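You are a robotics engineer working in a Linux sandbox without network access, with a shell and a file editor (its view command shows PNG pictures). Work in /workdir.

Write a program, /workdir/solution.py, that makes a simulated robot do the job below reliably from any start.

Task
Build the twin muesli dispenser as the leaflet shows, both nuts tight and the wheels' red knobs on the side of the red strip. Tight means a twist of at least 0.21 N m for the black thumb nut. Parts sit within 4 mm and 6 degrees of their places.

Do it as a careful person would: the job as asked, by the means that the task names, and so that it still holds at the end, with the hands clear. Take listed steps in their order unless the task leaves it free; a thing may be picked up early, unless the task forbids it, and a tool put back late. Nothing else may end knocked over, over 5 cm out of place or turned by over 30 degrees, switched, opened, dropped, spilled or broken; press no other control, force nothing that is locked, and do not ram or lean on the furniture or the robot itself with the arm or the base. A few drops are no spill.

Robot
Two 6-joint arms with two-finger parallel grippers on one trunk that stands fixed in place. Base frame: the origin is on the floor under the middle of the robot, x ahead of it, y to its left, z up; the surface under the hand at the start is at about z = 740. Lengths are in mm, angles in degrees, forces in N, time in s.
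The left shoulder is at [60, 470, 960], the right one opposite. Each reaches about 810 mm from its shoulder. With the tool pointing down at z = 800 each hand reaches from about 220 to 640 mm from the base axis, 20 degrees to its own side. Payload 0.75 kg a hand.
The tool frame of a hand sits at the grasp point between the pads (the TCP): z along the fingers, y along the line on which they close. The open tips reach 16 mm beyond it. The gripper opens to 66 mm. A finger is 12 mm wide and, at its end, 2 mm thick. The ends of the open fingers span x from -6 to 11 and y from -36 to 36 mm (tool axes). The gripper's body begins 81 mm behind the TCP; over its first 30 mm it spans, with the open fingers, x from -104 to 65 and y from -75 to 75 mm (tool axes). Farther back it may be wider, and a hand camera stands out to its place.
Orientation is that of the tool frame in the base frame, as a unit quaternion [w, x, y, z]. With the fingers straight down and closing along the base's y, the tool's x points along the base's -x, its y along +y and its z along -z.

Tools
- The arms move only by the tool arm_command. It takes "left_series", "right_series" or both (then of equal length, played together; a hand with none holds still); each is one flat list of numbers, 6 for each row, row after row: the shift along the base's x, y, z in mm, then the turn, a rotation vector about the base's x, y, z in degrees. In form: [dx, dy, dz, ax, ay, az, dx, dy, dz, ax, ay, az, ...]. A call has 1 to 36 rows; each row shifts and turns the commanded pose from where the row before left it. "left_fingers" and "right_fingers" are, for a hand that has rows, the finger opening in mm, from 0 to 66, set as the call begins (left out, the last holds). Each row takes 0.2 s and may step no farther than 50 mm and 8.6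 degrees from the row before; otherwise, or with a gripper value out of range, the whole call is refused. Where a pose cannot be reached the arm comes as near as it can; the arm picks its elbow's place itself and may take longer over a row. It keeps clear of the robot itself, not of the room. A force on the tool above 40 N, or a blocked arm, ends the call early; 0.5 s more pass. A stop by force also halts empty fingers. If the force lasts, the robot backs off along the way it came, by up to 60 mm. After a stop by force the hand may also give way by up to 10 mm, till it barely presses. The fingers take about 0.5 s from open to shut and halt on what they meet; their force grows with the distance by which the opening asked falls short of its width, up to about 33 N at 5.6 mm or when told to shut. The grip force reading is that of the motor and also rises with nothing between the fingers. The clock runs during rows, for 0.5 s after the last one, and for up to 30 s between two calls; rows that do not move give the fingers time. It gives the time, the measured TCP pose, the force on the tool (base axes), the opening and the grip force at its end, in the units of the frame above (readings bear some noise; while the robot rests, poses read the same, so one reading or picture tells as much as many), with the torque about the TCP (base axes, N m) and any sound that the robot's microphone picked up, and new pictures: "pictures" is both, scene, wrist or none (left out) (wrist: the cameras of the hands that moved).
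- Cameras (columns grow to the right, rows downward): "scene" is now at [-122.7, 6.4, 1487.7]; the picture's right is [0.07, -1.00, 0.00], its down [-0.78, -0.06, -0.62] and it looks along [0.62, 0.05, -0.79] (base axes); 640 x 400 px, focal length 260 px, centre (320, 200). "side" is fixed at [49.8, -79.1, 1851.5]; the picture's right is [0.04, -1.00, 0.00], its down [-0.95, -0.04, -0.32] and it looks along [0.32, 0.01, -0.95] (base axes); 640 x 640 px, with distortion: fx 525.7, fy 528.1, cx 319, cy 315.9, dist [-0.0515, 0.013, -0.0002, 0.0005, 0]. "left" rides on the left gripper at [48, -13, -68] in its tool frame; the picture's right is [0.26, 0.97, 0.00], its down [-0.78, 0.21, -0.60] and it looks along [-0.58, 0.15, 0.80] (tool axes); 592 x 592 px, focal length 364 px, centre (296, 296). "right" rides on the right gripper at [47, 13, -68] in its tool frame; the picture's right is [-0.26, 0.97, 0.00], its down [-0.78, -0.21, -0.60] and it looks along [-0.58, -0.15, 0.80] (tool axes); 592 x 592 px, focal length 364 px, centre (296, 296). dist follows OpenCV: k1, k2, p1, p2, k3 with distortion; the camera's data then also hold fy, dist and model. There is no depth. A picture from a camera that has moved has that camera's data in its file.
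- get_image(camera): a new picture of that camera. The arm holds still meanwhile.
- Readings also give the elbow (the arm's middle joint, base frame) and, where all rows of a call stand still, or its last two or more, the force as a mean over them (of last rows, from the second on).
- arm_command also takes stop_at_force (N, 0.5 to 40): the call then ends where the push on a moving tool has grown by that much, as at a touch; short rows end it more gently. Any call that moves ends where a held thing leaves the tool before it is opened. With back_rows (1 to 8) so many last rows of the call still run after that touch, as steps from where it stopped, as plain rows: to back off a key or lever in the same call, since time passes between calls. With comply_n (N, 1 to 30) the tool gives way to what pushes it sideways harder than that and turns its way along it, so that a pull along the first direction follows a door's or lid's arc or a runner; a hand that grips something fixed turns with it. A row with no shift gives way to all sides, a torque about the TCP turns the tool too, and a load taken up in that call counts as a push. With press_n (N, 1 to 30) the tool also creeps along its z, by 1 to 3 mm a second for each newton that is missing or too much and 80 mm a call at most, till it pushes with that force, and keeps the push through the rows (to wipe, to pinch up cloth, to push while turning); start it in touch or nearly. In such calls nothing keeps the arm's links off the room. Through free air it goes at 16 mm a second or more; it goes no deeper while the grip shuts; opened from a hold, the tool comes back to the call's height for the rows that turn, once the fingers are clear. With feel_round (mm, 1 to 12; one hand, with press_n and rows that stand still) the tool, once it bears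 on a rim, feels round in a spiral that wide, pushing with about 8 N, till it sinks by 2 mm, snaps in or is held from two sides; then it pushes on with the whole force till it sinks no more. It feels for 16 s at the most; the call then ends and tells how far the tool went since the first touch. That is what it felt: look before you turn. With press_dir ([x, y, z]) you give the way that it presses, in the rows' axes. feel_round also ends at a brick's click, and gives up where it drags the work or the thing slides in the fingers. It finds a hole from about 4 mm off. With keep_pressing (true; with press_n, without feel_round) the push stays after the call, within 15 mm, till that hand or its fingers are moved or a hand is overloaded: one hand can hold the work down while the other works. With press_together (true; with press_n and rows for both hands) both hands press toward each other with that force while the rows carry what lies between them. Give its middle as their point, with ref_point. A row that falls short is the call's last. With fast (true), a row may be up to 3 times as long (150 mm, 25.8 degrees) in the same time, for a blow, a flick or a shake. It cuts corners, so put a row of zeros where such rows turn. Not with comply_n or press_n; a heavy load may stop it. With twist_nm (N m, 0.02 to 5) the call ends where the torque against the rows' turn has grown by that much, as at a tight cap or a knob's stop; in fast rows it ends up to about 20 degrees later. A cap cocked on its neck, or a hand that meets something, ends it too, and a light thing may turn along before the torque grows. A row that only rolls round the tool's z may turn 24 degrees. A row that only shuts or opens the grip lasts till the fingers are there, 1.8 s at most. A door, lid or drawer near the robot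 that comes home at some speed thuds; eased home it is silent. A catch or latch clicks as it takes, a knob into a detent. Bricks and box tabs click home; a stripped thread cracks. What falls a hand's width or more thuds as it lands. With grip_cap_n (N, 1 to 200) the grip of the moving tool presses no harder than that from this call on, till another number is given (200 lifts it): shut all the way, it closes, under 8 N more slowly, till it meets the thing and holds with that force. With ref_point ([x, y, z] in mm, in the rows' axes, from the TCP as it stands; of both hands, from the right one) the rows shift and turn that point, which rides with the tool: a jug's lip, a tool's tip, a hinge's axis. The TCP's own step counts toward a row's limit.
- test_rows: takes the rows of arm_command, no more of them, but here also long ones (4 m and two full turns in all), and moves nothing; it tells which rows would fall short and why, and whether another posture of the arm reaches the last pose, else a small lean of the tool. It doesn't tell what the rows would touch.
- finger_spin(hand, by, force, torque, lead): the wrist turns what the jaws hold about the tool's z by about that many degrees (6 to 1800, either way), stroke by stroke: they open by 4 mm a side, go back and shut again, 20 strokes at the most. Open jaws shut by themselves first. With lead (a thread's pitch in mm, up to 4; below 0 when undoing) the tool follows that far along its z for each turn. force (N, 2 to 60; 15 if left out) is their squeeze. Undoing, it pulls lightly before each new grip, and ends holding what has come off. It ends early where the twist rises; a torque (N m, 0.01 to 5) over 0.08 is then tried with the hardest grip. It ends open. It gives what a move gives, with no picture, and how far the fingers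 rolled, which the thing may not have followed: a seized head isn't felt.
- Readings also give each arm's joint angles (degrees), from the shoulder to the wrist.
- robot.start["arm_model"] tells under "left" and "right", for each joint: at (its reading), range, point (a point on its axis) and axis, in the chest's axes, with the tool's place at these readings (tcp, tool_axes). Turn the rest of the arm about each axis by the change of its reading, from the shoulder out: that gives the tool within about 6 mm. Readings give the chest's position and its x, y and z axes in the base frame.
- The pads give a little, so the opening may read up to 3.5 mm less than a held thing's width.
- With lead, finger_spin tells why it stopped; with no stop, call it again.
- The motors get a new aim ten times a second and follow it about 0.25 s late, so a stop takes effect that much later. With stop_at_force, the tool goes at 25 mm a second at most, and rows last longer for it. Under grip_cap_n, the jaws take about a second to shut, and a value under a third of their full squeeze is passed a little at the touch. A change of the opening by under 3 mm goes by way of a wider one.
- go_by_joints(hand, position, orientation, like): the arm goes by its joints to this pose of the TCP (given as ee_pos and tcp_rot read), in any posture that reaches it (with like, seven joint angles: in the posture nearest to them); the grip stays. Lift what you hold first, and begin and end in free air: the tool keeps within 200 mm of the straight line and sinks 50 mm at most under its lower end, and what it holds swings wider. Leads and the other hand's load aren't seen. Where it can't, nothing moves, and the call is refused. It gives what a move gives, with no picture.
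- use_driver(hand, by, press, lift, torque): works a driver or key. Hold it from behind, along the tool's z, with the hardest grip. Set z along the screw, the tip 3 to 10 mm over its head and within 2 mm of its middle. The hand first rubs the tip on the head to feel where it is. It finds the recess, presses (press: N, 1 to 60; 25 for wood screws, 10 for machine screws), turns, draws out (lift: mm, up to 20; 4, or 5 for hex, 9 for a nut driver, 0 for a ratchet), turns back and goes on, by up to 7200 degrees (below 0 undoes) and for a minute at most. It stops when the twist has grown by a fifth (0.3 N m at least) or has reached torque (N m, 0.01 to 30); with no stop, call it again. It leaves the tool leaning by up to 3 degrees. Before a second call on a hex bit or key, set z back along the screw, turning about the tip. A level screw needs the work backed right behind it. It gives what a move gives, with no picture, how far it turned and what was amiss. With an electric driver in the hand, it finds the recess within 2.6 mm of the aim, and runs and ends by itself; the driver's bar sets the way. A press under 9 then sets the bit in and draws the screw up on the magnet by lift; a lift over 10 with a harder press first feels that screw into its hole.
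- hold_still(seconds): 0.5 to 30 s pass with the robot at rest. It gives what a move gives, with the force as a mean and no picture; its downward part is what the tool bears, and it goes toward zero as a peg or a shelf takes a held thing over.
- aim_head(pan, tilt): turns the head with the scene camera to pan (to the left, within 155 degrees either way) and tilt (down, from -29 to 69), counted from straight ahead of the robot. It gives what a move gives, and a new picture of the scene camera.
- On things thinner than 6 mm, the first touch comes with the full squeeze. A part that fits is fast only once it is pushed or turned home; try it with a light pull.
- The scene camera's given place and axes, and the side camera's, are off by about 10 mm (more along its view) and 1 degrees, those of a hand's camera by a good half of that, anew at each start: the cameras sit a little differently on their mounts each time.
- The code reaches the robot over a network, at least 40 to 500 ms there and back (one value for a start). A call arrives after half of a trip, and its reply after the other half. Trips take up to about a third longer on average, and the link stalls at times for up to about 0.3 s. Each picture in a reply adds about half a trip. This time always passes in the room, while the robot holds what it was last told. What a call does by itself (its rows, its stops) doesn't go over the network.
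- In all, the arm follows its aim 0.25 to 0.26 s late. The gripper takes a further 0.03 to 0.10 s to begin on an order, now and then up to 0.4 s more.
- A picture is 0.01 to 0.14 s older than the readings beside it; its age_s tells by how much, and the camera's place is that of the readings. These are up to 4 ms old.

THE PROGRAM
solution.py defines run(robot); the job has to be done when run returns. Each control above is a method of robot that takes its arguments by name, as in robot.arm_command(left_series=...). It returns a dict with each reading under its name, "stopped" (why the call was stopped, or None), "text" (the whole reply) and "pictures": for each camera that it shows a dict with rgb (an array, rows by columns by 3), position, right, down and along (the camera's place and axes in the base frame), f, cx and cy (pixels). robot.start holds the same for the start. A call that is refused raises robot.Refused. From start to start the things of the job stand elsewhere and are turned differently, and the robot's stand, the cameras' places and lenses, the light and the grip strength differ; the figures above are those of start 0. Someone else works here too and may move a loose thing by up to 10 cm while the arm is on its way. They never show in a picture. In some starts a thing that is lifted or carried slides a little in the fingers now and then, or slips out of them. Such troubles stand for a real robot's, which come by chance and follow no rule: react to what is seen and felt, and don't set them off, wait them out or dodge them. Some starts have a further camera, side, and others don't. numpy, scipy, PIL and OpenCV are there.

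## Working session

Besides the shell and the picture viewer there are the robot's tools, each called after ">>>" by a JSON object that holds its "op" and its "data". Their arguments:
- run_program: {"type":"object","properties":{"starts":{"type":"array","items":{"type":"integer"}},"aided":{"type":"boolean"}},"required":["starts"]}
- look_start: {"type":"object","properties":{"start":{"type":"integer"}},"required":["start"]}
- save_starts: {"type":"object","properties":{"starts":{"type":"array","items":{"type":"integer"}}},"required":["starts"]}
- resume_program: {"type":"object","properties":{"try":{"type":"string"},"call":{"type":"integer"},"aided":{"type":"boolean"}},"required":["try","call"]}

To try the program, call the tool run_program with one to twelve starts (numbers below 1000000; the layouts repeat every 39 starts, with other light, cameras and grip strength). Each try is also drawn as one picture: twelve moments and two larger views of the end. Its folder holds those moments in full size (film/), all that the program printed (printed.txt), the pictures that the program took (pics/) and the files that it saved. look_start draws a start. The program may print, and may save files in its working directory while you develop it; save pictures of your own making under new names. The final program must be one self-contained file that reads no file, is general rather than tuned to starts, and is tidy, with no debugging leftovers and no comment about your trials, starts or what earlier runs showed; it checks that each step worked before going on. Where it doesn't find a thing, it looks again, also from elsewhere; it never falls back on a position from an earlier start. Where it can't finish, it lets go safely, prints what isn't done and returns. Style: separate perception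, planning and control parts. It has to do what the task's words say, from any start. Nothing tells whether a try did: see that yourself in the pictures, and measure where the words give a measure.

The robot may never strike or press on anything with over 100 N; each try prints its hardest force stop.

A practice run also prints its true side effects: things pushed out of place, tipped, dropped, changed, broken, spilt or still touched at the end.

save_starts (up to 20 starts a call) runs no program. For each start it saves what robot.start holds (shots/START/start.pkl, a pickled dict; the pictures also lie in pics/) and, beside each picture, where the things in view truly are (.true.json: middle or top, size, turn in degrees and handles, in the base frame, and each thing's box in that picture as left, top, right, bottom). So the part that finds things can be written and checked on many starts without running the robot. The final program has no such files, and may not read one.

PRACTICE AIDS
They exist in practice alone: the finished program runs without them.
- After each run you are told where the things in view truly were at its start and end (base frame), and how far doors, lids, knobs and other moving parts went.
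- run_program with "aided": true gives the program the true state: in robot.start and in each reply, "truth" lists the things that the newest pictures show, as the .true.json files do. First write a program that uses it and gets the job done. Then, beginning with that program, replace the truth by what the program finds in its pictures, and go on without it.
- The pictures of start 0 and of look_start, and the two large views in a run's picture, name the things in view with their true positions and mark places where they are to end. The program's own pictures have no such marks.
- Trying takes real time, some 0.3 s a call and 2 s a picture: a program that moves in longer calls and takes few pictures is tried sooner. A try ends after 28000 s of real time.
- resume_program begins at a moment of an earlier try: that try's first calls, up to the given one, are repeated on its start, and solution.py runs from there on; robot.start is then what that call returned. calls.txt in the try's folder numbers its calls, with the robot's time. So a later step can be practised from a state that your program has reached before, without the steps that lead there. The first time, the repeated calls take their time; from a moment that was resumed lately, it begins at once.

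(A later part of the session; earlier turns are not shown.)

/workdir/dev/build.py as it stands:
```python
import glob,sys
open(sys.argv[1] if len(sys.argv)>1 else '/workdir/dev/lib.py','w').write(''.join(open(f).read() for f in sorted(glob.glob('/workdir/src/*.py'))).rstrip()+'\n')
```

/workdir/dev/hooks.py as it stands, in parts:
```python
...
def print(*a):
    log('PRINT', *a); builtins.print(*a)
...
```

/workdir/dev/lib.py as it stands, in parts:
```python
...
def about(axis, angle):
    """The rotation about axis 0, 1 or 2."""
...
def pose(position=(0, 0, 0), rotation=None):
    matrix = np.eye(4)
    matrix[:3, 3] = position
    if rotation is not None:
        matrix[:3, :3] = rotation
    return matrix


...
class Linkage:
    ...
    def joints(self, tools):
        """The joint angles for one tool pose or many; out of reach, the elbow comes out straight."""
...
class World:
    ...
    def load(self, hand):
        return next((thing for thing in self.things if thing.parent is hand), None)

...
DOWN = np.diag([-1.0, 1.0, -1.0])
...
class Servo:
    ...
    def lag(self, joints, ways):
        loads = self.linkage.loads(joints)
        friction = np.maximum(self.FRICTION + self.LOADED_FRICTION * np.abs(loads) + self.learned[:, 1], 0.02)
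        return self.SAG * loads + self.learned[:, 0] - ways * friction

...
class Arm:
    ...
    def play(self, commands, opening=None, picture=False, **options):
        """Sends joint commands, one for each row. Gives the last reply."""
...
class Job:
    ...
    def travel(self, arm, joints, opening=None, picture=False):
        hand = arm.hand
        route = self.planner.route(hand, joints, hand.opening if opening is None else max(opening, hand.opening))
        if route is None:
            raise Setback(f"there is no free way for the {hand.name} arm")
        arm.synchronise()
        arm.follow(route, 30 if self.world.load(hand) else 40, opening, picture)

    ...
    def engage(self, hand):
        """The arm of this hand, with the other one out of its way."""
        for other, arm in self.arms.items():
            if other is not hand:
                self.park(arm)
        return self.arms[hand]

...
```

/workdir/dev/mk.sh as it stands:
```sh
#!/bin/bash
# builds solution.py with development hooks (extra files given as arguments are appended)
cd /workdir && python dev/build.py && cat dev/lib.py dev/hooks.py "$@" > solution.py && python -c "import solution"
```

View /workdir/tmp/m.png

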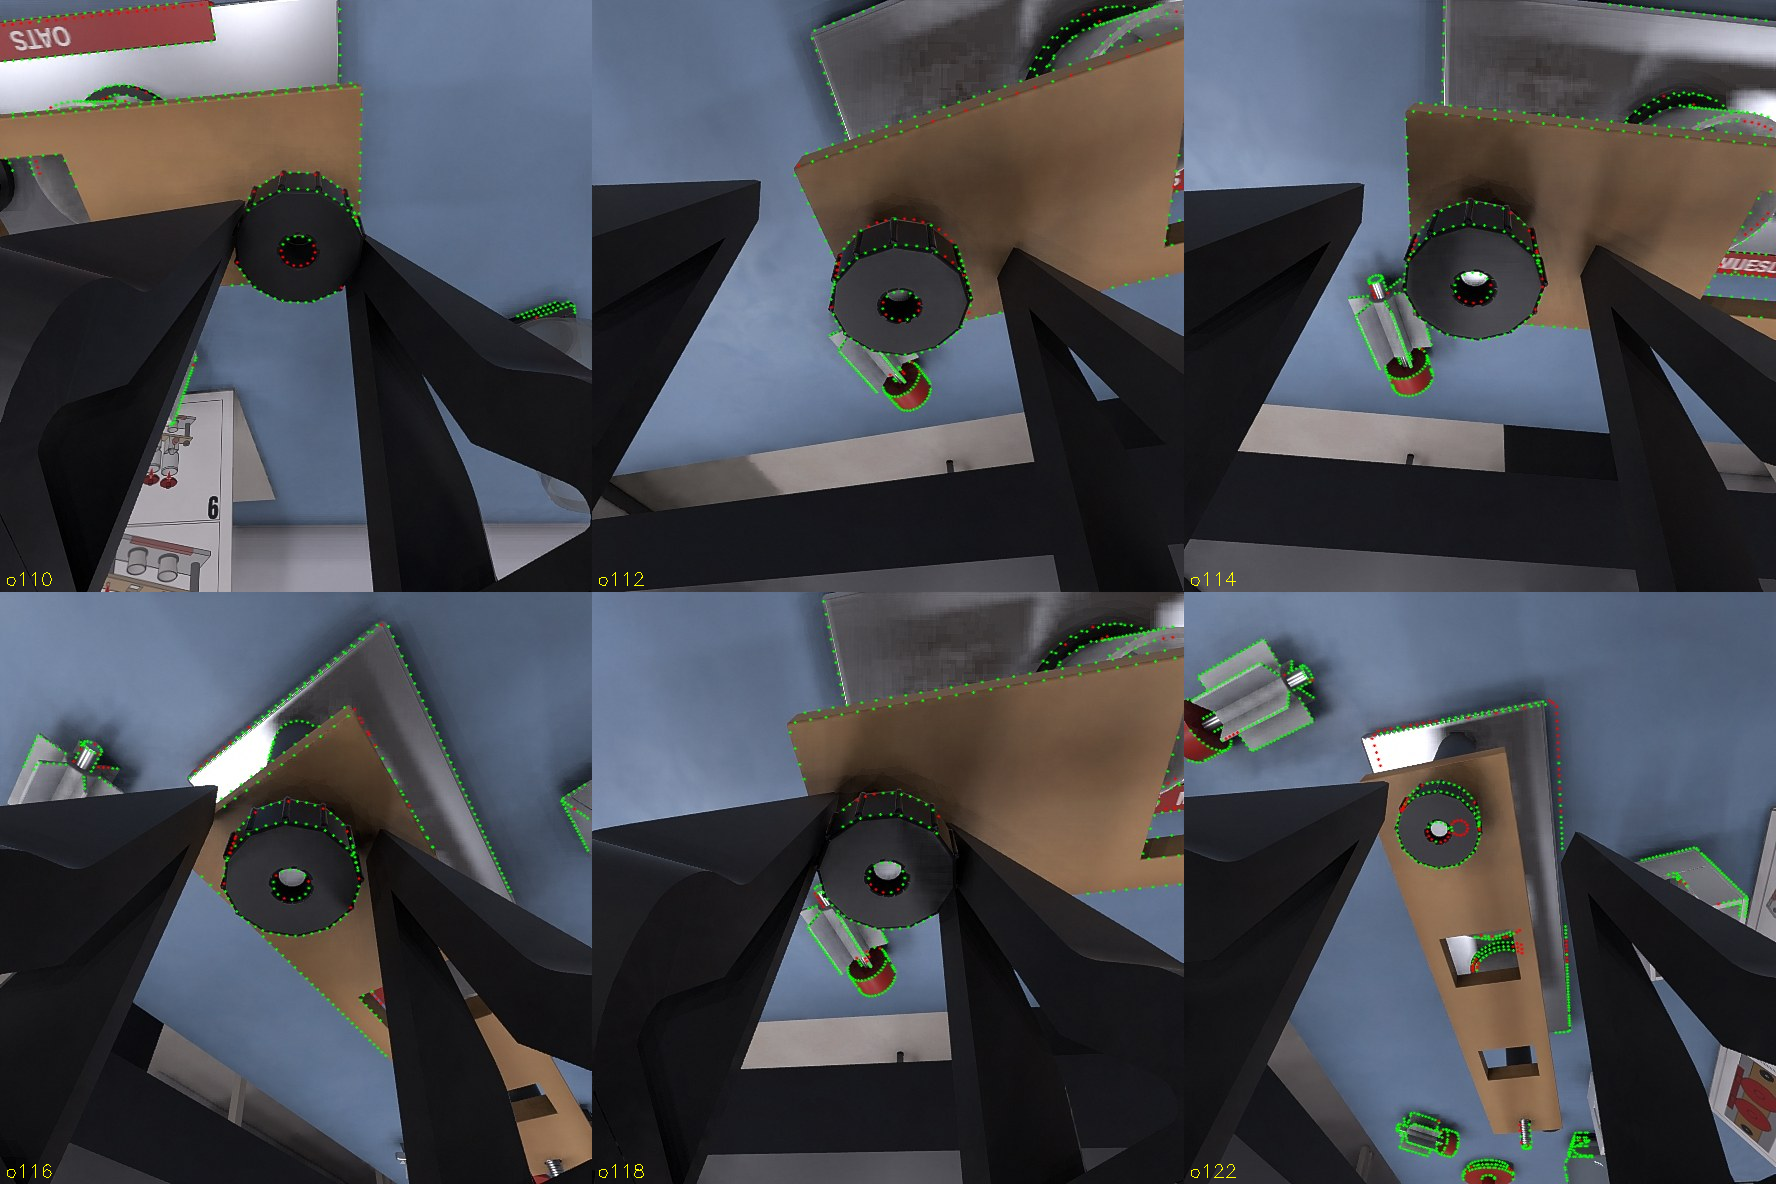

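```bash
cd /workdir && for s in 6 20; do echo "=== $s"; grep -v "joints allow a turn.*None" runs/009_start$s/log.txt | grep -B9 -A1 "left the tool" | cut -c1-330 | head -14; done; echo; grep -v "joints allow a turn.*None" runs/009_start4/log.txt | awk '/PLACE chamber/{f=1} f' | cut -c1-260 | head -24
```

```text
=== 6
[69 272s] PLACED pillar [ 0.5  0.3  0.5  0.1 -0.4 -0.6]
[71 284s]  look l yok 0.92/244/14 lid 0.87/118/1 bas 0.82/85/1 whe 0.84/113/2 nut 0.84/53/0  F[ 0. -2. -1.] op 65.8  0.7s
[71 284s] PICK yoke left [322.9  45.4 745. ] tilt 10 drop 0.0 q [-56.2  33.6  89.9  -5.3  48.8  39.4]
[72 288s]  look l yok 0.91/241/9 lid 0.89/116/0 whe 0.81/122/1 nut 0.78/56/0 bas 0.86/32/0  togo[ -0.6  -4.8 -28.9   0.1  -0.1   0.1] F[-0. -1. -1.] op 65.8  0.4s
[73 291s]  look l yok 0.92/237/6 whe 0.74/121/1 lid 0.85/106/0 nut 0.79/59/1  togo[-0.4  0.6 -1.6  0.2  0.1  0. ] F[ 1. -2. -1.] op 65.8  0.5s
[74 294s]  look l yok 0.92/230/4 whe 0.75/120/1 lid 0.92/89/0 nut 0.78/60/1  togo[-0.3 -0.3  1.8 -0.2  0.   0. ] F[ 2. -3. -2.] op 65.8  0.3s
[75 296s]  look l yok 0.91/237/10 whe 0.76/121/1 lid 0.86/106/1 nut 0.78/59/1  togo[-0.7  1.2 -1.8  0.3  0.2  0. ] F[ 1.  0. -1.] op 65.8  0.3s
[77 301s]  look l *yok 0.91/227/2 whe 0.85/59/2 lid 0.88/118/1 nut 0.77/58/0 bas 0.96/19/0  inhand[ 1.1 -0.1  1.6  0.1  0.1 -0.1] true dz 0 tilt 0 F[ 2. -4. -2.] op 57.4  0.8s
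[77 301s] PLACE yoke [474.5  54.7 833.6]  cost 0.5
[78 305s] TEXT arm_command  left joints allow a turn about the tool's z of: [130.0, -210.0] / stopped in row 10 (left hand): the held thing left the tool; the commanded pose is now the measured one | stopped: stopped in row 10 (left hand): the held thing left the tool; the commanded pose is now the measured one
[78 305s] EXC Traceback (most recent call last):
--
    r = _place(self, arm, thing, plan, goal)
  File "solution.py", line 1943, in place
=== 20
[218 949s]  look r *cha 0.74/268/0 bas 0.78/13/0 yok 0.77/41/2 pil 0.79/18/10  off[ 0.4  1.   0.3  0.1 -0.2  0.4] inhand[-0.2 -0.1  1.  -0.2  4.3  0.2] true dz 0 tilt 1 F[4. 7. 2.] op 55.2  0.4s
[220 953s]  look r cha 0.82/312/21 yok 0.80/84/1 bas 0.77/12/0 cha 0.83/99/0  F[-2. -1. -2.] op 66.1  0.5s
[220 953s] PLACED chamber [-0.3  0.8  0.9  0.1  0.3  0.4]
[222 964s]  look l hop 0.76/380/1 whe 0.80/161/0 bas 0.77/52/0 pil 0.98/43/0  F[ 2. -0. -0.] op 46.0  0.6s
[222 964s] PICK wheel left [475.4 259.5 758.3] tilt 46 drop 0 q [-25.3  18.7 116.8 -12.9  28.3 -28.4]
[223 967s]  look l hop 0.78/247/0 whe 0.80/169/0 bas 0.67/39/0 pil 0.96/32/0  togo[  6.8  -6.2 -27.5   0.1   0.2   0.1] F[-2.  0. -2.] op 46.0  0.3s
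[224 970s]  look l hop 0.79/226/0 whe 0.74/147/1 bas 0.64/28/0 pil 0.96/13/0  togo[-1.2 -0.3 -0.7 -0.3  0.2  0.1] F[ 0. -0. -2.] op 46.0  0.5s
[225 972s]  look l hop 0.79/222/0 whe 0.75/144/1 bas 0.67/27/0  togo[ 2.5 -2.3  1.6 -0.3 -0.3 -0. ] F[-1.  1. -2.] op 46.0  0.3s
[226 974s]  look l hop 0.78/223/0 whe 0.78/161/1 bas 0.67/29/1 pil 0.94/13/1  togo[ 0.9  1.5 -0.4  0.2 -0.1 -0. ] F[-1.  0. -1.] op 46.0  0.3s
[228 978s] TEXT arm_command  left joints allow a turn about the tool's z of: [200.0, -140.0] / stopped in row 8 (left hand): the held thing left the tool; the commanded pose is now the measured one | stopped: stopped in row 8 (left hand): the held thing left the tool; the commanded pose is now the measured one
[228 978s] EXC Traceback (most recent call last):
--
    return _pick(self, arm, thing, grip)
  File "solution.py", line 1924, in pick

[160 788s] PLACE chamber [441.9  73.2 831.8]  cost 4.1
[161 795s]  look l *cha 0.76/260/1 hop 0.68/210/0 nut 0.71/54/2  off[-1.2 -0.6 30.8 -0.3  0.6  0.1] inhand[ 2.2  0.  -0.6 -0.2  0.1 -0. ] true dz 0 tilt 1 F[-1.  2. -0.] op 55.2  0.6s
[162 798s]  look l *cha 0.75/260/0 hop 0.64/199/0 nut 0.68/48/1  off[ 0.9  0.2 20.4  0.1 -0.1  0.3] inhand[ 2.2  0.  -0.6 -0.2  0.1 -0. ] true dz -0 tilt 0 F[-0.  1. -1.] op 55.2  0.6s
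[163 800s]  look l *cha 0.77/260/0 hop 0.67/189/1 nut 0.68/54/1  off[-2.8  2.  12.7  0.3  0.3 -0.2] inhand[ 2.2  0.  -0.6 -0.2  0.1 -0. ] true dz 1 tilt 0 F[-2.  3. -4.] op 55.2  0.7s
[164 803s]  look l *cha 0.77/260/0 hop 0.67/191/1 nut 0.69/49/0  off[ 0.3  1.2 16.1  0.   0.2 -0.1] inhand[ 2.2  0.  -0.6 -0.2  0.1 -0. ] true dz 0 tilt 0 F[-3.  1. -3.] op 55.2  0.5s
[165 805s]  look l *cha 0.76/260/0 hop 0.69/197/0 nut 0.69/45/0  off[ 1.2 -0.7 17.1 -0.4 -0.2  0.2] inhand[ 2.2  0.  -0.6 -0.2  0.1 -0. ] true dz 0 tilt 0 F[ 1. -1. -1.] op 55.2  0.7s
[166 807s]  look l *cha 0.75/260/0 hop 0.69/185/0 nut 0.69/54/0  off[-1.3  2.6 15.5  0.4  0.2  0.1] inhand[ 2.2  0.  -0.6 -0.2  0.1 -0. ] true dz -0 tilt 1 F[-3.  3. -1.] op 55.2  0.5s
[167 809s]  look l *cha 0.76/260/0 hop 0.69/198/0 nut 0.69/41/0  off[ 1.6 -1.7 16.1 -0.1 -0.2  0.2] inhand[ 2.2  0.  -0.6 -0.2  0.1 -0. ] true dz 0 tilt 0 F[-1.  2. -2.] op 55.2  0.7s
[168 812s]  look l *cha 0.74/256/8 hop 0.68/180/0 nut 0.65/34/0  off[ 2.3 -3.1 12.1 -0.4 -0.3 -0.6] inhand[ 2.3  0.  -0.7 -0.2  0.6 -0. ] true dz 0 tilt 0 F[-1.  1.  3.] op 55.2  0.6s
[169 815s]  look l *cha 0.76/252/3 hop 0.69/200/1 nut 0.69/45/1  off[ 0.4 -0.4 16.7 -0.1  0.2  0.1] inhand[ 2.2  0.  -0.7 -0.2  0.9 -0. ] true dz 0 tilt 0 F[ 4. -4. -0.] op 55.2  0.7s
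[170 817s]  look l *cha 0.75/252/0 hop 0.68/194/5 nut 0.68/41/1  off[-0.8 -1.8 15.  -0.2  0.2 -0.3] inhand[ 2.2  0.  -0.7 -0.2  1.  -0. ] true dz 0 tilt 0 F[ 1. -1. -2.] op 55.2  0.4s
[171 819s]  look l *cha 0.76/252/0 hop 0.65/196/1 nut 0.69/47/0  off[-1.  -0.1 16.3 -0.1  0.1 -0.2] inhand[ 2.2  0.  -0.7 -0.1  1.  -0. ] true dz -0 tilt 0 F[ 4. -5. -0.] op 55.2  0.6s
[172 821s]  look l *cha 0.76/252/0 hop 0.68/195/3 nut 0.71/50/1  off[-1.1  2.2 15.6  0.5  0.1 -0.2] inhand[ 2.2  0.  -0.7 -0.1  1.  -0. ] true dz -0 tilt 1 F[-0. -1. -1.] op 55.2  0.4s
[173 824s]  look l *cha 0.76/252/0 hop 0.69/194/0 nut 0.68/48/0  off[-0.9  0.3 14.   0.1  0.2  0.1] inhand[ 2.2  0.  -0.7 -0.1  1.1 -0. ] true dz 0 tilt 0 F[-1.  1. -3.] op 55.2  0.4s
[174 826s]  look l *cha 0.75/252/0 hop 0.69/187/0 nut 0.62/36/0  off[ 2.1 -0.7 11.  -0.  -0.7 -0.4] inhand[ 2.2  0.  -0.8 -0.1  1.1 -0. ] true dz 0 tilt 1 F[0. 0. 5.] op 55.2  0.7s
[175 829s]  look l *cha 0.74/252/0 hop 0.66/197/0 nut 0.70/47/0  off[ 0.5  0.1 20.4 -0.2 -0.3  0.2] inhand[ 2.2  0.  -0.8 -0.1  1.1 -0. ] true dz -0 tilt 0 F[ 1. -0.  0.] op 55.2  0.4s
[176 831s]  look l *cha 0.73/252/0 hop 0.70/193/0 nut 0.68/35/0  off[ 1.2 -3.9 17.5 -0.5 -0.1 -0.2] inhand[ 2.2  0.  -0.8 -0.2  1.1 -0. ] true dz -0 tilt 0 F[ 3. -4. -0.] op 55.2  0.6s
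[177 833s]  look l *cha 0.74/252/0 hop 0.67/202/0 nut 0.70/49/0  off[ 0.3  1.7 14.9  0.2 -0.   0.5] inhand[ 2.2  0.  -0.8 -0.1  1.1 -0. ] true dz 0 tilt 0 F[ 2. -2. -1.] op 55.2  0.3s
[178 835s]  look l *cha 0.75/252/0 hop 0.68/197/1 nut 0.68/45/0  off[-0.9 -1.8 15.9 -0.  -0.  -0.1] inhand[ 2.2  0.  -0.8 -0.1  1.1 -0. ] true dz 0 tilt 0 F[-0. -0. -1.] op 55.2  0.3s
[179 837s]  look l *cha 0.75/252/0 hop 0.70/193/1 nut 0.66/47/0  off[-1.2  0.5 12.7  0.1  0.  -0.1] inhand[ 2.2  0.  -0.8 -0.1  1.1 -0. ] true dz -0 tilt 0 F[ 2. -4. -1.] op 55.2  0.4s
[180 839s]  look l *cha 0.74/252/0 hop 0.67/200/1 nut 0.68/47/1  off[-0.4  0.7 14.9  0.2  0.  -0. ] inhand[ 2.2  0.  -0.8 -0.1  1.1 -0. ] true dz 0 tilt 0 F[-1.  1. -0.] op 55.2  0.3s
[181 841s]  look l *cha 0.75/252/0 hop 0.72/190/0 nut 0.67/36/0  off[ 2.2 -0.8 11.3 -0.  -0.3 -0. ] inhand[ 2.2  0.  -0.8 -0.1  1.1 -0. ] true dz -0 tilt 0 F[ 0. -1.  2.] op 55.2  0.3s
[182 843s]  look l *cha 0.74/252/0 hop 0.67/206/0 nut 0.69/46/0  off[-0.4 -1.4 20.3  0.2  0.1 -0.1] inhand[ 2.2  0.  -0.8 -0.1  1.1 -0. ] true dz -0 tilt 0 F[ 2. -3. -2.] op 55.2  0.4s
[183 845s]  look l *cha 0.75/252/0 hop 0.68/198/0 nut 0.72/45/0  off[ 0.4 -0.6 17.6 -0.3 -0.1 -0. ] inhand[ 2.2  0.  -0.8 -0.1  1.1 -0. ] true dz -0 tilt 0 F[ 4. -6. -0.] op 55.2  0.4s
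```

View /workdir/runs/009_start6/film.png

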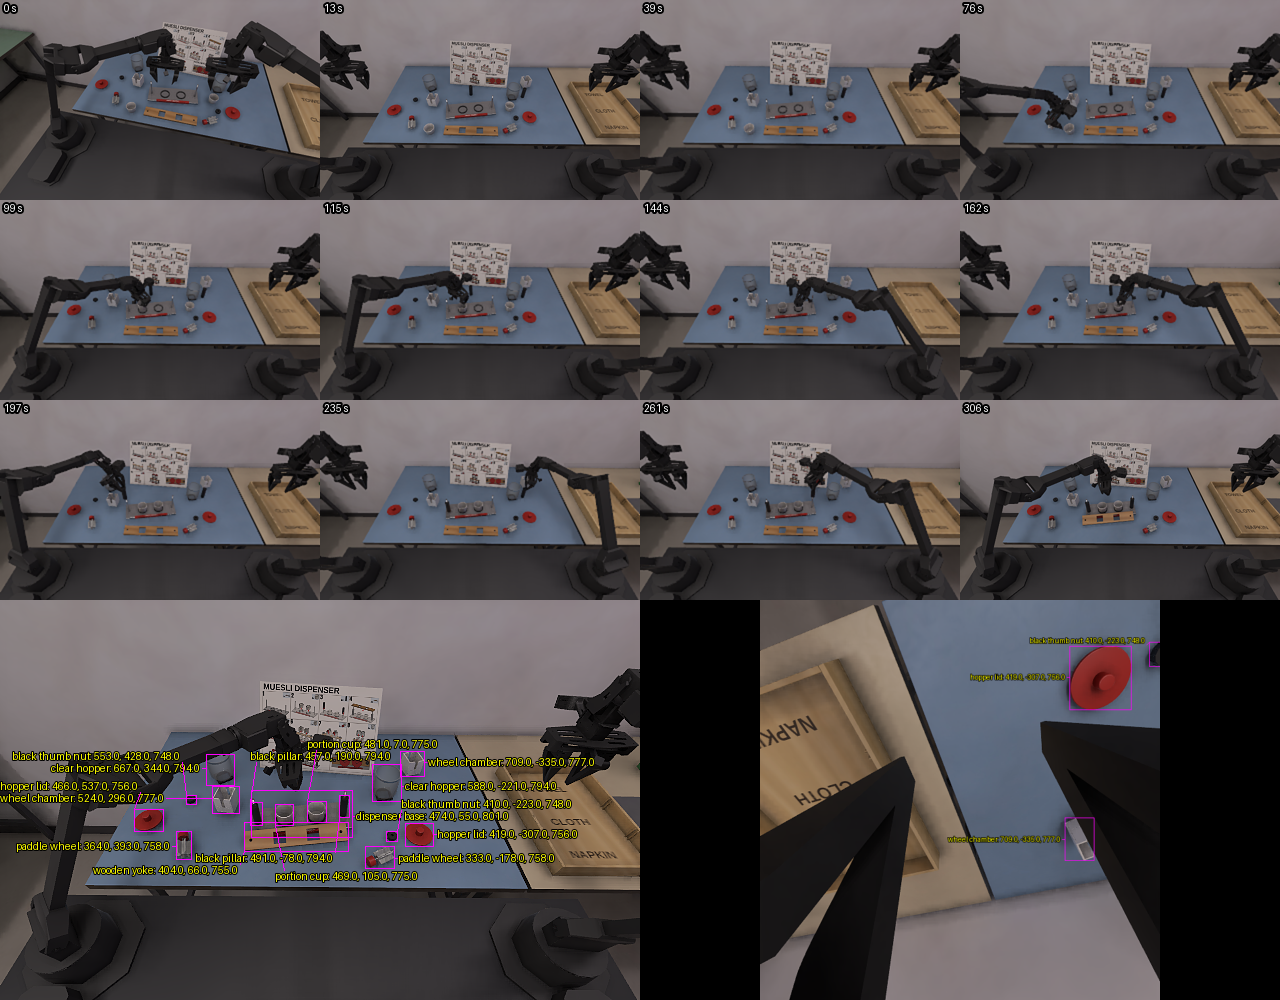

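```bash
cd /workdir && cat > tmp/sv.py <<'E'
import pickle, numpy as np, glob
import matplotlib; matplotlib.use('Agg')
E
python tmp/sv.py 2>&1 | tail -1; cat > tmp/sv.py <<'E'
import pickle, numpy as np, glob
np.set_printoptions(linewidth=220, suppress=True, precision=2)
D=[]
for f in sorted(glob.glob('runs/009*/servo.pkl')):
    D+= [(f,)+d for d in pickle.load(open(f,'rb'))]
print(len(D))
for j in range(6):
    mv=np.array([d[4][j]-d[3][j] for d in D]); er=np.array([d[5][j]-d[4][j] for d in D]); w=np.array([d[6][j] for d in D]); tot=np.array([np.abs(d[4]-d[3]).max() for d in D])
    print('joint',j)
    for lo,hi in (0,0.015),(0.015,.05),(.05,.1),(.1,.2),(.2,.4),(.4,1),(1,3),(3,10),(10,300):
        m=(np.abs(mv)>=lo)&(np.abs(mv)<hi)
        if m.sum(): 
            e=er[m]*np.where(w[m]==0,1,w[m]); print('   %5.2f-%5.2f n=%3d mean over %.3f sd %.3f  stuck %.2f'%(lo,hi,m.sum(),e.mean(),e.std(), (np.abs(er[m]+mv[m])<0.012).mean()))
for d in D:
    if 'start4/' in d[0] and 161<=d[1]<=183: print(d[1], 'move',d[4]-d[3],'err',d[5]-d[4],'fr',d[7][:,1],'sag',d[7][:,0])
E
python tmp/sv.py; cat dev/fric.py
```

```text
ModuleNotFoundError: No module named 'matplotlib'
551
joint 0
    0.00- 0.01 n= 81 mean over -0.003 sd 0.046  stuck 0.37
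    0.01- 0.05 n= 80 mean over 0.004 sd 0.051  stuck 0.30
    0.05- 0.10 n= 84 mean over 0.004 sd 0.087  stuck 0.17
    0.10- 0.20 n= 86 mean over 0.003 sd 0.141  stuck 0.12
    0.20- 0.40 n= 34 mean over -0.005 sd 0.118  stuck 0.00
    0.40- 1.00 n= 33 mean over -0.029 sd 0.107  stuck 0.00
    1.00- 3.00 n= 12 mean over -0.033 sd 0.146  stuck 0.00
    3.00-10.00 n= 12 mean over 0.032 sd 0.090  stuck 0.00
   10.00-300.00 n=129 mean over 0.022 sd 0.218  stuck 0.00
joint 1
    0.00- 0.01 n= 14 mean over -0.010 sd 0.036  stuck 0.36
    0.01- 0.05 n= 28 mean over 0.067 sd 0.165  stuck 0.14
    0.05- 0.10 n= 45 mean over 0.056 sd 0.152  stuck 0.16
    0.10- 0.20 n= 59 mean over -0.010 sd 0.145  stuck 0.08
    0.20- 0.40 n= 68 mean over 0.010 sd 0.227  stuck 0.09
    0.40- 1.00 n= 45 mean over 0.044 sd 0.236  stuck 0.00
    1.00- 3.00 n= 37 mean over -0.111 sd 0.295  stuck 0.00
    3.00-10.00 n=129 mean over -0.035 sd 0.195  stuck 0.00
   10.00-300.00 n=126 mean over -0.079 sd 0.277  stuck 0.00
joint 2
    0.00- 0.01 n=  6 mean over -0.059 sd 0.166  stuck 0.33
    0.01- 0.05 n= 29 mean over 0.015 sd 0.253  stuck 0.03
    0.05- 0.10 n= 36 mean over 0.083 sd 0.289  stuck 0.11
    0.10- 0.20 n= 53 mean over 0.091 sd 0.267  stuck 0.02
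    0.20- 0.40 n= 65 mean over 0.042 sd 0.227  stuck 0.00
    0.40- 1.00 n=102 mean over 0.025 sd 0.307  stuck 0.00
    1.00- 3.00 n= 92 mean over -0.023 sd 0.326  stuck 0.00
    3.00-10.00 n= 45 mean over 0.027 sd 0.360  stuck 0.00
   10.00-300.00 n=123 mean over -0.004 sd 0.330  stuck 0.00
joint 3
    0.00- 0.01 n= 43 mean over -0.023 sd 0.093  stuck 0.12
    0.01- 0.05 n= 81 mean over 0.031 sd 0.135  stuck 0.16
    0.05- 0.10 n= 68 mean over 0.016 sd 0.125  stuck 0.06
    0.10- 0.20 n= 95 mean over 0.024 sd 0.151  stuck 0.08
    0.20- 0.40 n= 70 mean over 0.027 sd 0.173  stuck 0.01
    0.40- 1.00 n= 56 mean over 0.017 sd 0.219  stuck 0.00
    1.00- 3.00 n= 70 mean over -0.011 sd 0.221  stuck 0.00
    3.00-10.00 n= 32 mean over 0.041 sd 0.171  stuck 0.00
   10.00-300.00 n= 36 mean over -0.085 sd 0.323  stuck 0.00
joint 4
    0.00- 0.01 n= 10 mean over -0.107 sd 0.178  stuck 0.20
    0.01- 0.05 n= 16 mean over 0.027 sd 0.203  stuck 0.06
    0.05- 0.10 n= 23 mean over 0.051 sd 0.172  stuck 0.00
    0.10- 0.20 n= 50 mean over 0.113 sd 0.185  stuck 0.00
    0.20- 0.40 n= 64 mean over 0.094 sd 0.258  stuck 0.03
    0.40- 1.00 n= 58 mean over 0.045 sd 0.282  stuck 0.00
    1.00- 3.00 n= 83 mean over 0.001 sd 0.247  stuck 0.00
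    3.00-10.00 n=150 mean over 0.004 sd 0.244  stuck 0.00
   10.00-300.00 n= 97 mean over -0.033 sd 0.272  stuck 0.00
joint 5
    0.00- 0.01 n= 25 mean over 0.028 sd 0.166  stuck 0.00
    0.01- 0.05 n= 46 mean over -0.003 sd 0.161  stuck 0.11
    0.05- 0.10 n= 64 mean over 0.049 sd 0.190  stuck 0.08
    0.10- 0.20 n= 91 mean over -0.013 sd 0.301  stuck 0.12
    0.20- 0.40 n= 84 mean over -0.016 sd 0.231  stuck 0.02
    0.40- 1.00 n= 72 mean over 0.013 sd 0.247  stuck 0.00
    1.00- 3.00 n= 45 mean over 0.029 sd 0.273  stuck 0.00
    3.00-10.00 n= 28 mean over 0.092 sd 0.231  stuck 0.00
   10.00-300.00 n= 96 mean over -0.017 sd 0.336  stuck 0.00
161 move [ -20.66  -32.92   42.88   53.2    -5.6  -122.93] err [ 0.11 -0.09 -0.05 -0.57  0.06  0.31] fr [-0.07 -0.29  0.1  -0.31 -0.13 -0.48] sag [-0.07 -0.26  0.18  0.23  0.   -0.12]
162 move [-0.18  0.59  1.32  1.4  -1.69 -1.42] err [-0.03  0.16 -0.22  0.27  0.24 -0.37] fr [-0.07 -0.28  0.09 -0.29 -0.12 -0.47] sag [ 0.03 -0.34  0.13 -0.3   0.05  0.16]
163 move [ 0.02  0.08  0.66 -0.02 -0.83 -0.07] err [-0.07 -0.12  0.81 -0.03 -0.27 -0.04] fr [-0.07 -0.29  0.19 -0.3  -0.11 -0.49] sag [ 0.01 -0.22  0.01 -0.1   0.22 -0.1 ]
164 move [ 0.06  0.14 -0.77  0.07  0.25 -0.02] err [ 0.18 -0.13  0.12 -0.2  -0.06  0.35] fr [-0.04 -0.28  0.1  -0.31 -0.12 -0.49] sag [-0.03 -0.3   0.35 -0.12  0.05 -0.13]
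165 move [-0.18  0.17 -0.08  0.25 -0.02 -0.4 ] err [ 0.08 -0.16 -0.02  0.05 -0.17 -0.22] fr [-0.07 -0.28  0.14 -0.26 -0.09 -0.47] sag [ 0.07 -0.38  0.41 -0.22  0.02  0.08]
166 move [-0.08  0.19  0.07 -0.    0.1   0.17] err [-0.01 -0.22  0.19 -0.03  0.49  0.12] fr [-0.05 -0.27  0.13 -0.27 -0.14 -0.48] sag [ 0.11 -0.48  0.4  -0.2  -0.07 -0.05]
167 move [ 0.    0.26 -0.15  0.05 -0.55 -0.18] err [-0.03  0.22 -0.68  0.09  0.35 -0.15] fr [-0.05 -0.26  0.09 -0.27 -0.25 -0.54] sag [ 0.11 -0.6   0.5  -0.2   0.18  0.01]
169 move [-0.09 -0.76 -0.45 -0.42  1.8   0.33] err [ 0.05  0.28  0.29  0.19 -0.62 -0.43] fr [-0.05 -0.27 -0.01 -0.28 -0.19 -0.57] sag [ 0.11 -0.47  0.18 -0.14  0.37 -0.06]
170 move [-0.15 -0.21  0.53  0.44 -0.18 -0.39] err [-0.06  0.21 -0.13 -0.16 -0.29  0.19] fr [-0.04 -0.16  0.01 -0.23 -0.1  -0.49] sag [ 0.14 -0.31  0.36 -0.02 -0.01 -0.33]
171 move [ 0.02 -0.2   0.23  0.34  0.25 -0.38] err [ 0.01 -0.06 -0.03 -0.22 -0.07  0.35] fr [-0.05 -0.12  0.04 -0.2  -0.15 -0.45] sag [ 0.11 -0.2   0.29 -0.11 -0.18 -0.22]
172 move [-0.01  0.1   0.09  0.3  -0.04 -0.42] err [-0.01 -0.01 -0.08 -0.05  0.43  0.45] fr [-0.05 -0.13  0.04 -0.18 -0.14 -0.42] sag [ 0.12 -0.24  0.27 -0.24 -0.22 -0.02]
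173 move [ 0.02  0.05  0.13  0.06 -0.56 -0.5 ] err [-0.03  0.2  -0.25 -0.14  0.26  0.08] fr [-0.05 -0.13  0.04 -0.18 -0.06 -0.39] sag [ 0.12 -0.24  0.23 -0.26  0.02  0.23]
175 move [ 0.05 -0.62 -1.07 -1.29  1.86  1.22] err [-0.03 -0.14  0.32  0.34 -0.3  -0.56] fr [-0.05 -0.15  0.06 -0.17 -0.04 -0.39] sag [ 0.1  -0.13  0.08 -0.35  0.16  0.29]
176 move [-0.02  0.51 -0.13 -0.14 -0.16  0.17] err [ 0.04  0.15 -0.49 -0.28 -0.27  0.32] fr [-0.04 -0.18  0.12 -0.1   0.01 -0.27] sag [ 0.08 -0.22  0.28 -0.13 -0.03 -0.07]
177 move [-0.04 -0.12  0.54  0.31  0.17 -0.35] err [ 0.05  0.03  0.12  0.26  0.29 -0.48] fr [-0.03 -0.21  0.07 -0.12 -0.04 -0.3 ] sag [ 0.1  -0.13  0.   -0.29 -0.18  0.11]
178 move [-0.06  0.01 -0.1  -0.21 -0.33  0.4 ] err [-0.14 -0.01 -0.07 -0.04  0.05  0.03] fr [-0.03 -0.2   0.05 -0.18 -0.09 -0.41] sag [ 0.13 -0.12  0.07 -0.15 -0.02 -0.16]
179 move [ 0.14  0.05  0.14  0.06 -0.14 -0.11] err [-0.02 -0.11  0.59  0.13 -0.37 -0.09] fr [-0.04 -0.2   0.03 -0.19 -0.09 -0.42] sag [ 0.05 -0.12  0.03 -0.17  0.01 -0.14]
180 move [ 0.03  0.14 -0.55 -0.12  0.28  0.08] err [ 0.01 -0.16  0.14  0.05  0.2   0.12] fr [-0.03 -0.19 -0.08 -0.22 -0.12 -0.43] sag [ 0.04 -0.18  0.33 -0.1  -0.19 -0.19]
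182 move [-0.06 -0.86 -0.45 -0.75  1.28  0.91] err [-0.13  0.33 -0.61 -0.16  0.48  0.23] fr [-0.03 -0.17 -0.05 -0.21 -0.16 -0.45] sag [ 0.04 -0.28  0.41 -0.07 -0.07 -0.12]
183 move [ 0.21 -0.09  1.01  0.36 -1.07 -0.56] err [-0.02 -0.14 -0.   -0.07 -0.14 -0.01] fr [-0.05 -0.11 -0.1  -0.22 -0.2  -0.47] sag [-0.04 -0.07  0.02 -0.17  0.24  0.03]
import sys,glob;sys.path.insert(0,'/workdir/ex')
from base import *
def chain(q,s):
    p=np.array([60,-470*s,960.]); M=Rz(s*q[0]);F=[(p,M[:,2]*s)]
    M=M@Ry(q[1]);F.append((p,M[:,1]));p=p+M@[60,0,300];M=M@Ry(q[2]);F.append((p,M[:,1]))
    p=p+M@[0,0,300];M=M@Rz(s*q[3]);F.append((p,M[:,2]*s));M=M@Ry(q[4]);F.append((p,M[:,1]));M=M@Rz(s*q[5]);F.append((p,M[:,2]*s))
    return p+M@[0,0,199.7],F
def grav(q,s):
    t,F=chain(q,s); e=F[2][0];w=F[3][0];sh=F[0][0]
    ms=[((sh+e)/2,.8,1),((e+w)/2,.7,2),(w+(t-w)*.4,.8,5)]
    return np.array([sum(a@np.cross(c-p,[0,0,-m*9.81])/1000 for c,m,k in ms if k>=j) for j,(p,a) in enumerate(F)])
def jac(q,s):
    t,F=chain(q,s); return np.array([np.r_[np.radians(np.cross(a,t-p)),a] for p,a in F]).T
D=[]
for f in sorted(glob.glob('/workdir/runs/008*/log.pkl')):
    prev={}
    for tag,side,r in pickle.load(open(f,'rb')):
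        if 'qc' not in r: continue
        s=1 if side=='right' else -1
        q=np.delete(r[side+'_joint angles'],2)
        if side in prev: D.append((f.split('/')[-2],side,tag,r['qc'],r['qc']-prev[side],q-r['qc'],grav(r['qc'],s),jac(r['qc'],s)))
        prev[side]=r['qc']
pickle.dump(D,open('/workdir/tmp/fric.pkl','wb'))
res=np.full((len(D),6),np.nan)
for j in range(6):
    I=[i for i,d in enumerate(D) if abs(d[4][j])>2.4]
    A=np.array([[-np.sign(D[i][4][j]),-np.sign(D[i][4][j])*abs(D[i][6][j]),D[i][6][j]] for i in I]);y=np.array([D[i][5][j] for i in I])
    c=np.linalg.lstsq(A,y,rcond=1e-6)[0];res[I,j]=y-A@c;print(j,len(I),c,np.nanstd(res[:,j]),'g range',np.abs(A[:,2]).min().round(2),np.abs(A[:,2]).max().round(2))
for d,e in list(zip(D,res))[:48]: print(d[0][4:],d[1][0],d[2],e,(d[7]@np.nan_to_num(e)))
```

```bash
cd /workdir && cat > dev/x_servo.py <<'E'

def _run(robot):
    job = Job(robot); L = []
    for arm, spot in zip(job.arms.values(), ((430, 100, 1010), (430, -60, 1010))):
        hand = arm.hand
        job.engage(hand)
        q0 = arm.linkage.joints(pose(spot, about(2, 20) @ DOWN))
        job.travel(arm, q0, picture=True)
        c0 = q0 - arm.servo.lag(q0, 0)
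        def go(tag, rows):
            r = arm.play([c0 + np.array(x) * np.ones(6) for x in rows], picture=True)
            L.append((hand.name, tag, np.array(rows[-1]) * np.ones(6), hand.joints - c0, r[hand.name + '_wrist_force'], r[hand.name + '_ft_torque'], r[hand.name + '_joint angles']))
        go('pre', [-1, -2, -2, -1.5, -1, -1])
        for x in np.r_[np.arange(-0.9, 0.61, 0.1), np.arange(0.5, -1.01, -0.1)]: go('stair', [x])
        for k in range(3): go('wait', [-1.0] * 5)
        for x in (0, 0.1, 0.05, 0, 0, 0.2):
            go('same', [x - 1.0, x - 1.6, x - 1.6, x - 1.0, x - 0.5, x - 0.2, x, x, x])
        for x in (0, 0.1, 0.05, 0, 0, 0.2):
            go('dither', [x + a * (-1) ** k for k, a in enumerate(np.arange(0.9, 0.05, -0.08)) for _ in range(2)] + [x, x])
    pickle.dump(L, open('stair.pkl', 'wb'))
E
dev/mk.sh dev/x_servo.py
```

```text
(no output)
```

>>> {"op": "run_program", "data": {"starts": [4,22], "aided": true}}

```text
start 4: the program ran to its end; ended at 95 s after 53 calls; force stops 0; side effects: none; picture: runs/010_start4/film.png
truly, at the start (base frame, mm): dispenser base middle [436.0, 26.0, 801.0], turned -89.0 degrees; wooden yoke middle [285.0, -21.0, 745.0], turned 103.0 degrees; portion cup middle [581.0, 159.0, 761.0], turned -85.0 degrees; black pillar middle [542.0, -70.0, 780.0], turned 178.0 degrees; wheel chamber middle [560.0, 43.0, 777.0], turned 8.0 degrees; paddle wheel middle [313.0, 204.0, 758.0], turned -76.0 degrees; clear hopper middle [586.0, 324.0, 794.0], turned 116.0 degrees; hopper lid middle [457.0, 376.0, 756.0], turned 6.0 degrees; portion cup middle [401.0, -234.0, 761.0], turned -57.0 degrees; black pillar middle [576.0, -170.0, 780.0], turned 67.0 degrees; wheel chamber middle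 [544.0, -239.0, 777.0], turned -93.0 degrees; paddle wheel middle [297.0, -331.0, 758.0], turned 46.0 degrees; clear hopper middle [523.0, -419.0, 794.0], turned -10.0 degrees; hopper lid middle [360.0, -507.0, 756.0], turned -125.0 degrees; black thumb nut middle [475.0, 241.0, 748.0], turned 89.0 degrees; black thumb nut middle [466.0, -330.0, 748.0], turned 0.0 degrees
truly, at the end (base frame, mm): dispenser base middle [436.0, 26.0, 801.0], turned -89.0 degrees; wooden yoke middle [285.0, -21.0, 745.0], turned 103.0 degrees; portion cup middle [581.0, 159.0, 761.0], turned -85.0 degrees; black pillar middle [542.0, -70.0, 780.0], turned 178.0 degrees; wheel chamber middle [560.0, 43.0, 777.0], turned 8.0 degrees; paddle wheel middle [313.0, 204.0, 758.0], turned -76.0 degrees; clear hopper middle [586.0, 324.0, 794.0], turned 116.0 degrees; hopper lid middle [457.0, 376.0, 756.0], turned 6.0 degrees; portion cup middle [401.0, -234.0, 761.0], turned -57.0 degrees; black pillar middle [576.0, -170.0, 780.0], turned 67.0 degrees; wheel chamber middle [544.0, -239.0, 777.0], turned -93.0 degrees; paddle wheel middle [297.0, -331.0, 758.0], turned 46.0 degrees; clear hopper middle [523.0, -419.0, 794.0], turned -10.0 degrees; hopper lid middle [360.0, -507.0, 756.0], turned -125.0 degrees; black thumb nut middle [475.0, 241.0, 748.0], turned 89.0 degrees; black thumb nut middle [466.0, -330.0, 748.0], turned 0.0 degrees
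EXC Setback('there is no free way for the right arm')
calls 53 sim 95 real 176 cpu 48

start 22: the program ran to its end; ended at 92 s after 53 calls; force stops 0; side effects: none; picture: runs/010_start22/film.png
truly, at the start (base frame, mm): dispenser base middle [417.0, -35.0, 801.0], turned -88.0 degrees; wooden yoke middle [302.0, -32.0, 745.0], turned -92.0 degrees; portion cup middle [386.0, 200.0, 761.0], turned -30.0 degrees; black pillar middle [315.0, 388.0, 780.0], turned -90.0 degrees; wheel chamber middle [402.0, 303.0, 777.0], turned 21.0 degrees; paddle wheel middle [549.0, 445.0, 758.0], turned 66.0 degrees; clear hopper middle [536.0, 321.0, 794.0], turned -59.0 degrees; hopper lid middle [419.0, 488.0, 756.0], turned 53.0 degrees; portion cup middle [313.0, -293.0, 761.0], turned -56.0 degrees; black pillar middle [554.0, -16.0, 780.0], turned 92.0 degrees; wheel chamber middle [556.0, -144.0, 777.0], turned 17.0 degrees; paddle wheel middle [591.0, -493.0, 758.0], turned -144.0 degrees; clear hopper middle [560.0, -249.0, 794.0], turned 18.0 degrees; hopper lid middle [350.0, -508.0, 756.0], turned 74.0 degrees; black thumb nut middle [547.0, 33.0, 748.0], turned 139.0 degrees; black thumb nut middle [456.0, -287.0, 748.0], turned -166.0 degrees
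truly, at the end (base frame, mm): dispenser base middle [417.0, -35.0, 801.0], turned -88.0 degrees; wooden yoke middle [302.0, -32.0, 745.0], turned -92.0 degrees; portion cup middle [386.0, 200.0, 761.0], turned -30.0 degrees; black pillar middle [315.0, 388.0, 780.0], turned -90.0 degrees; wheel chamber middle [402.0, 303.0, 777.0], turned 21.0 degrees; paddle wheel middle [549.0, 445.0, 758.0], turned 66.0 degrees; clear hopper middle [536.0, 321.0, 794.0], turned -59.0 degrees; hopper lid middle [419.0, 488.0, 756.0], turned 53.0 degrees; portion cup middle [313.0, -293.0, 761.0], turned -56.0 degrees; black pillar middle [554.0, -16.0, 780.0], turned 92.0 degrees; wheel chamber middle [556.0, -144.0, 777.0], turned 17.0 degrees; paddle wheel middle [591.0, -493.0, 758.0], turned -144.0 degrees; clear hopper middle [560.0, -249.0, 794.0], turned 18.0 degrees; hopper lid middle [350.0, -508.0, 756.0], turned 74.0 degrees; black thumb nut middle [547.0, 33.0, 748.0], turned 139.0 degrees; black thumb nut middle [456.0, -287.0, 748.0], turned -166.0 degrees
EXC Setback('there is no free way for the right arm')
calls 53 sim 92 real 180 cpu 49
```

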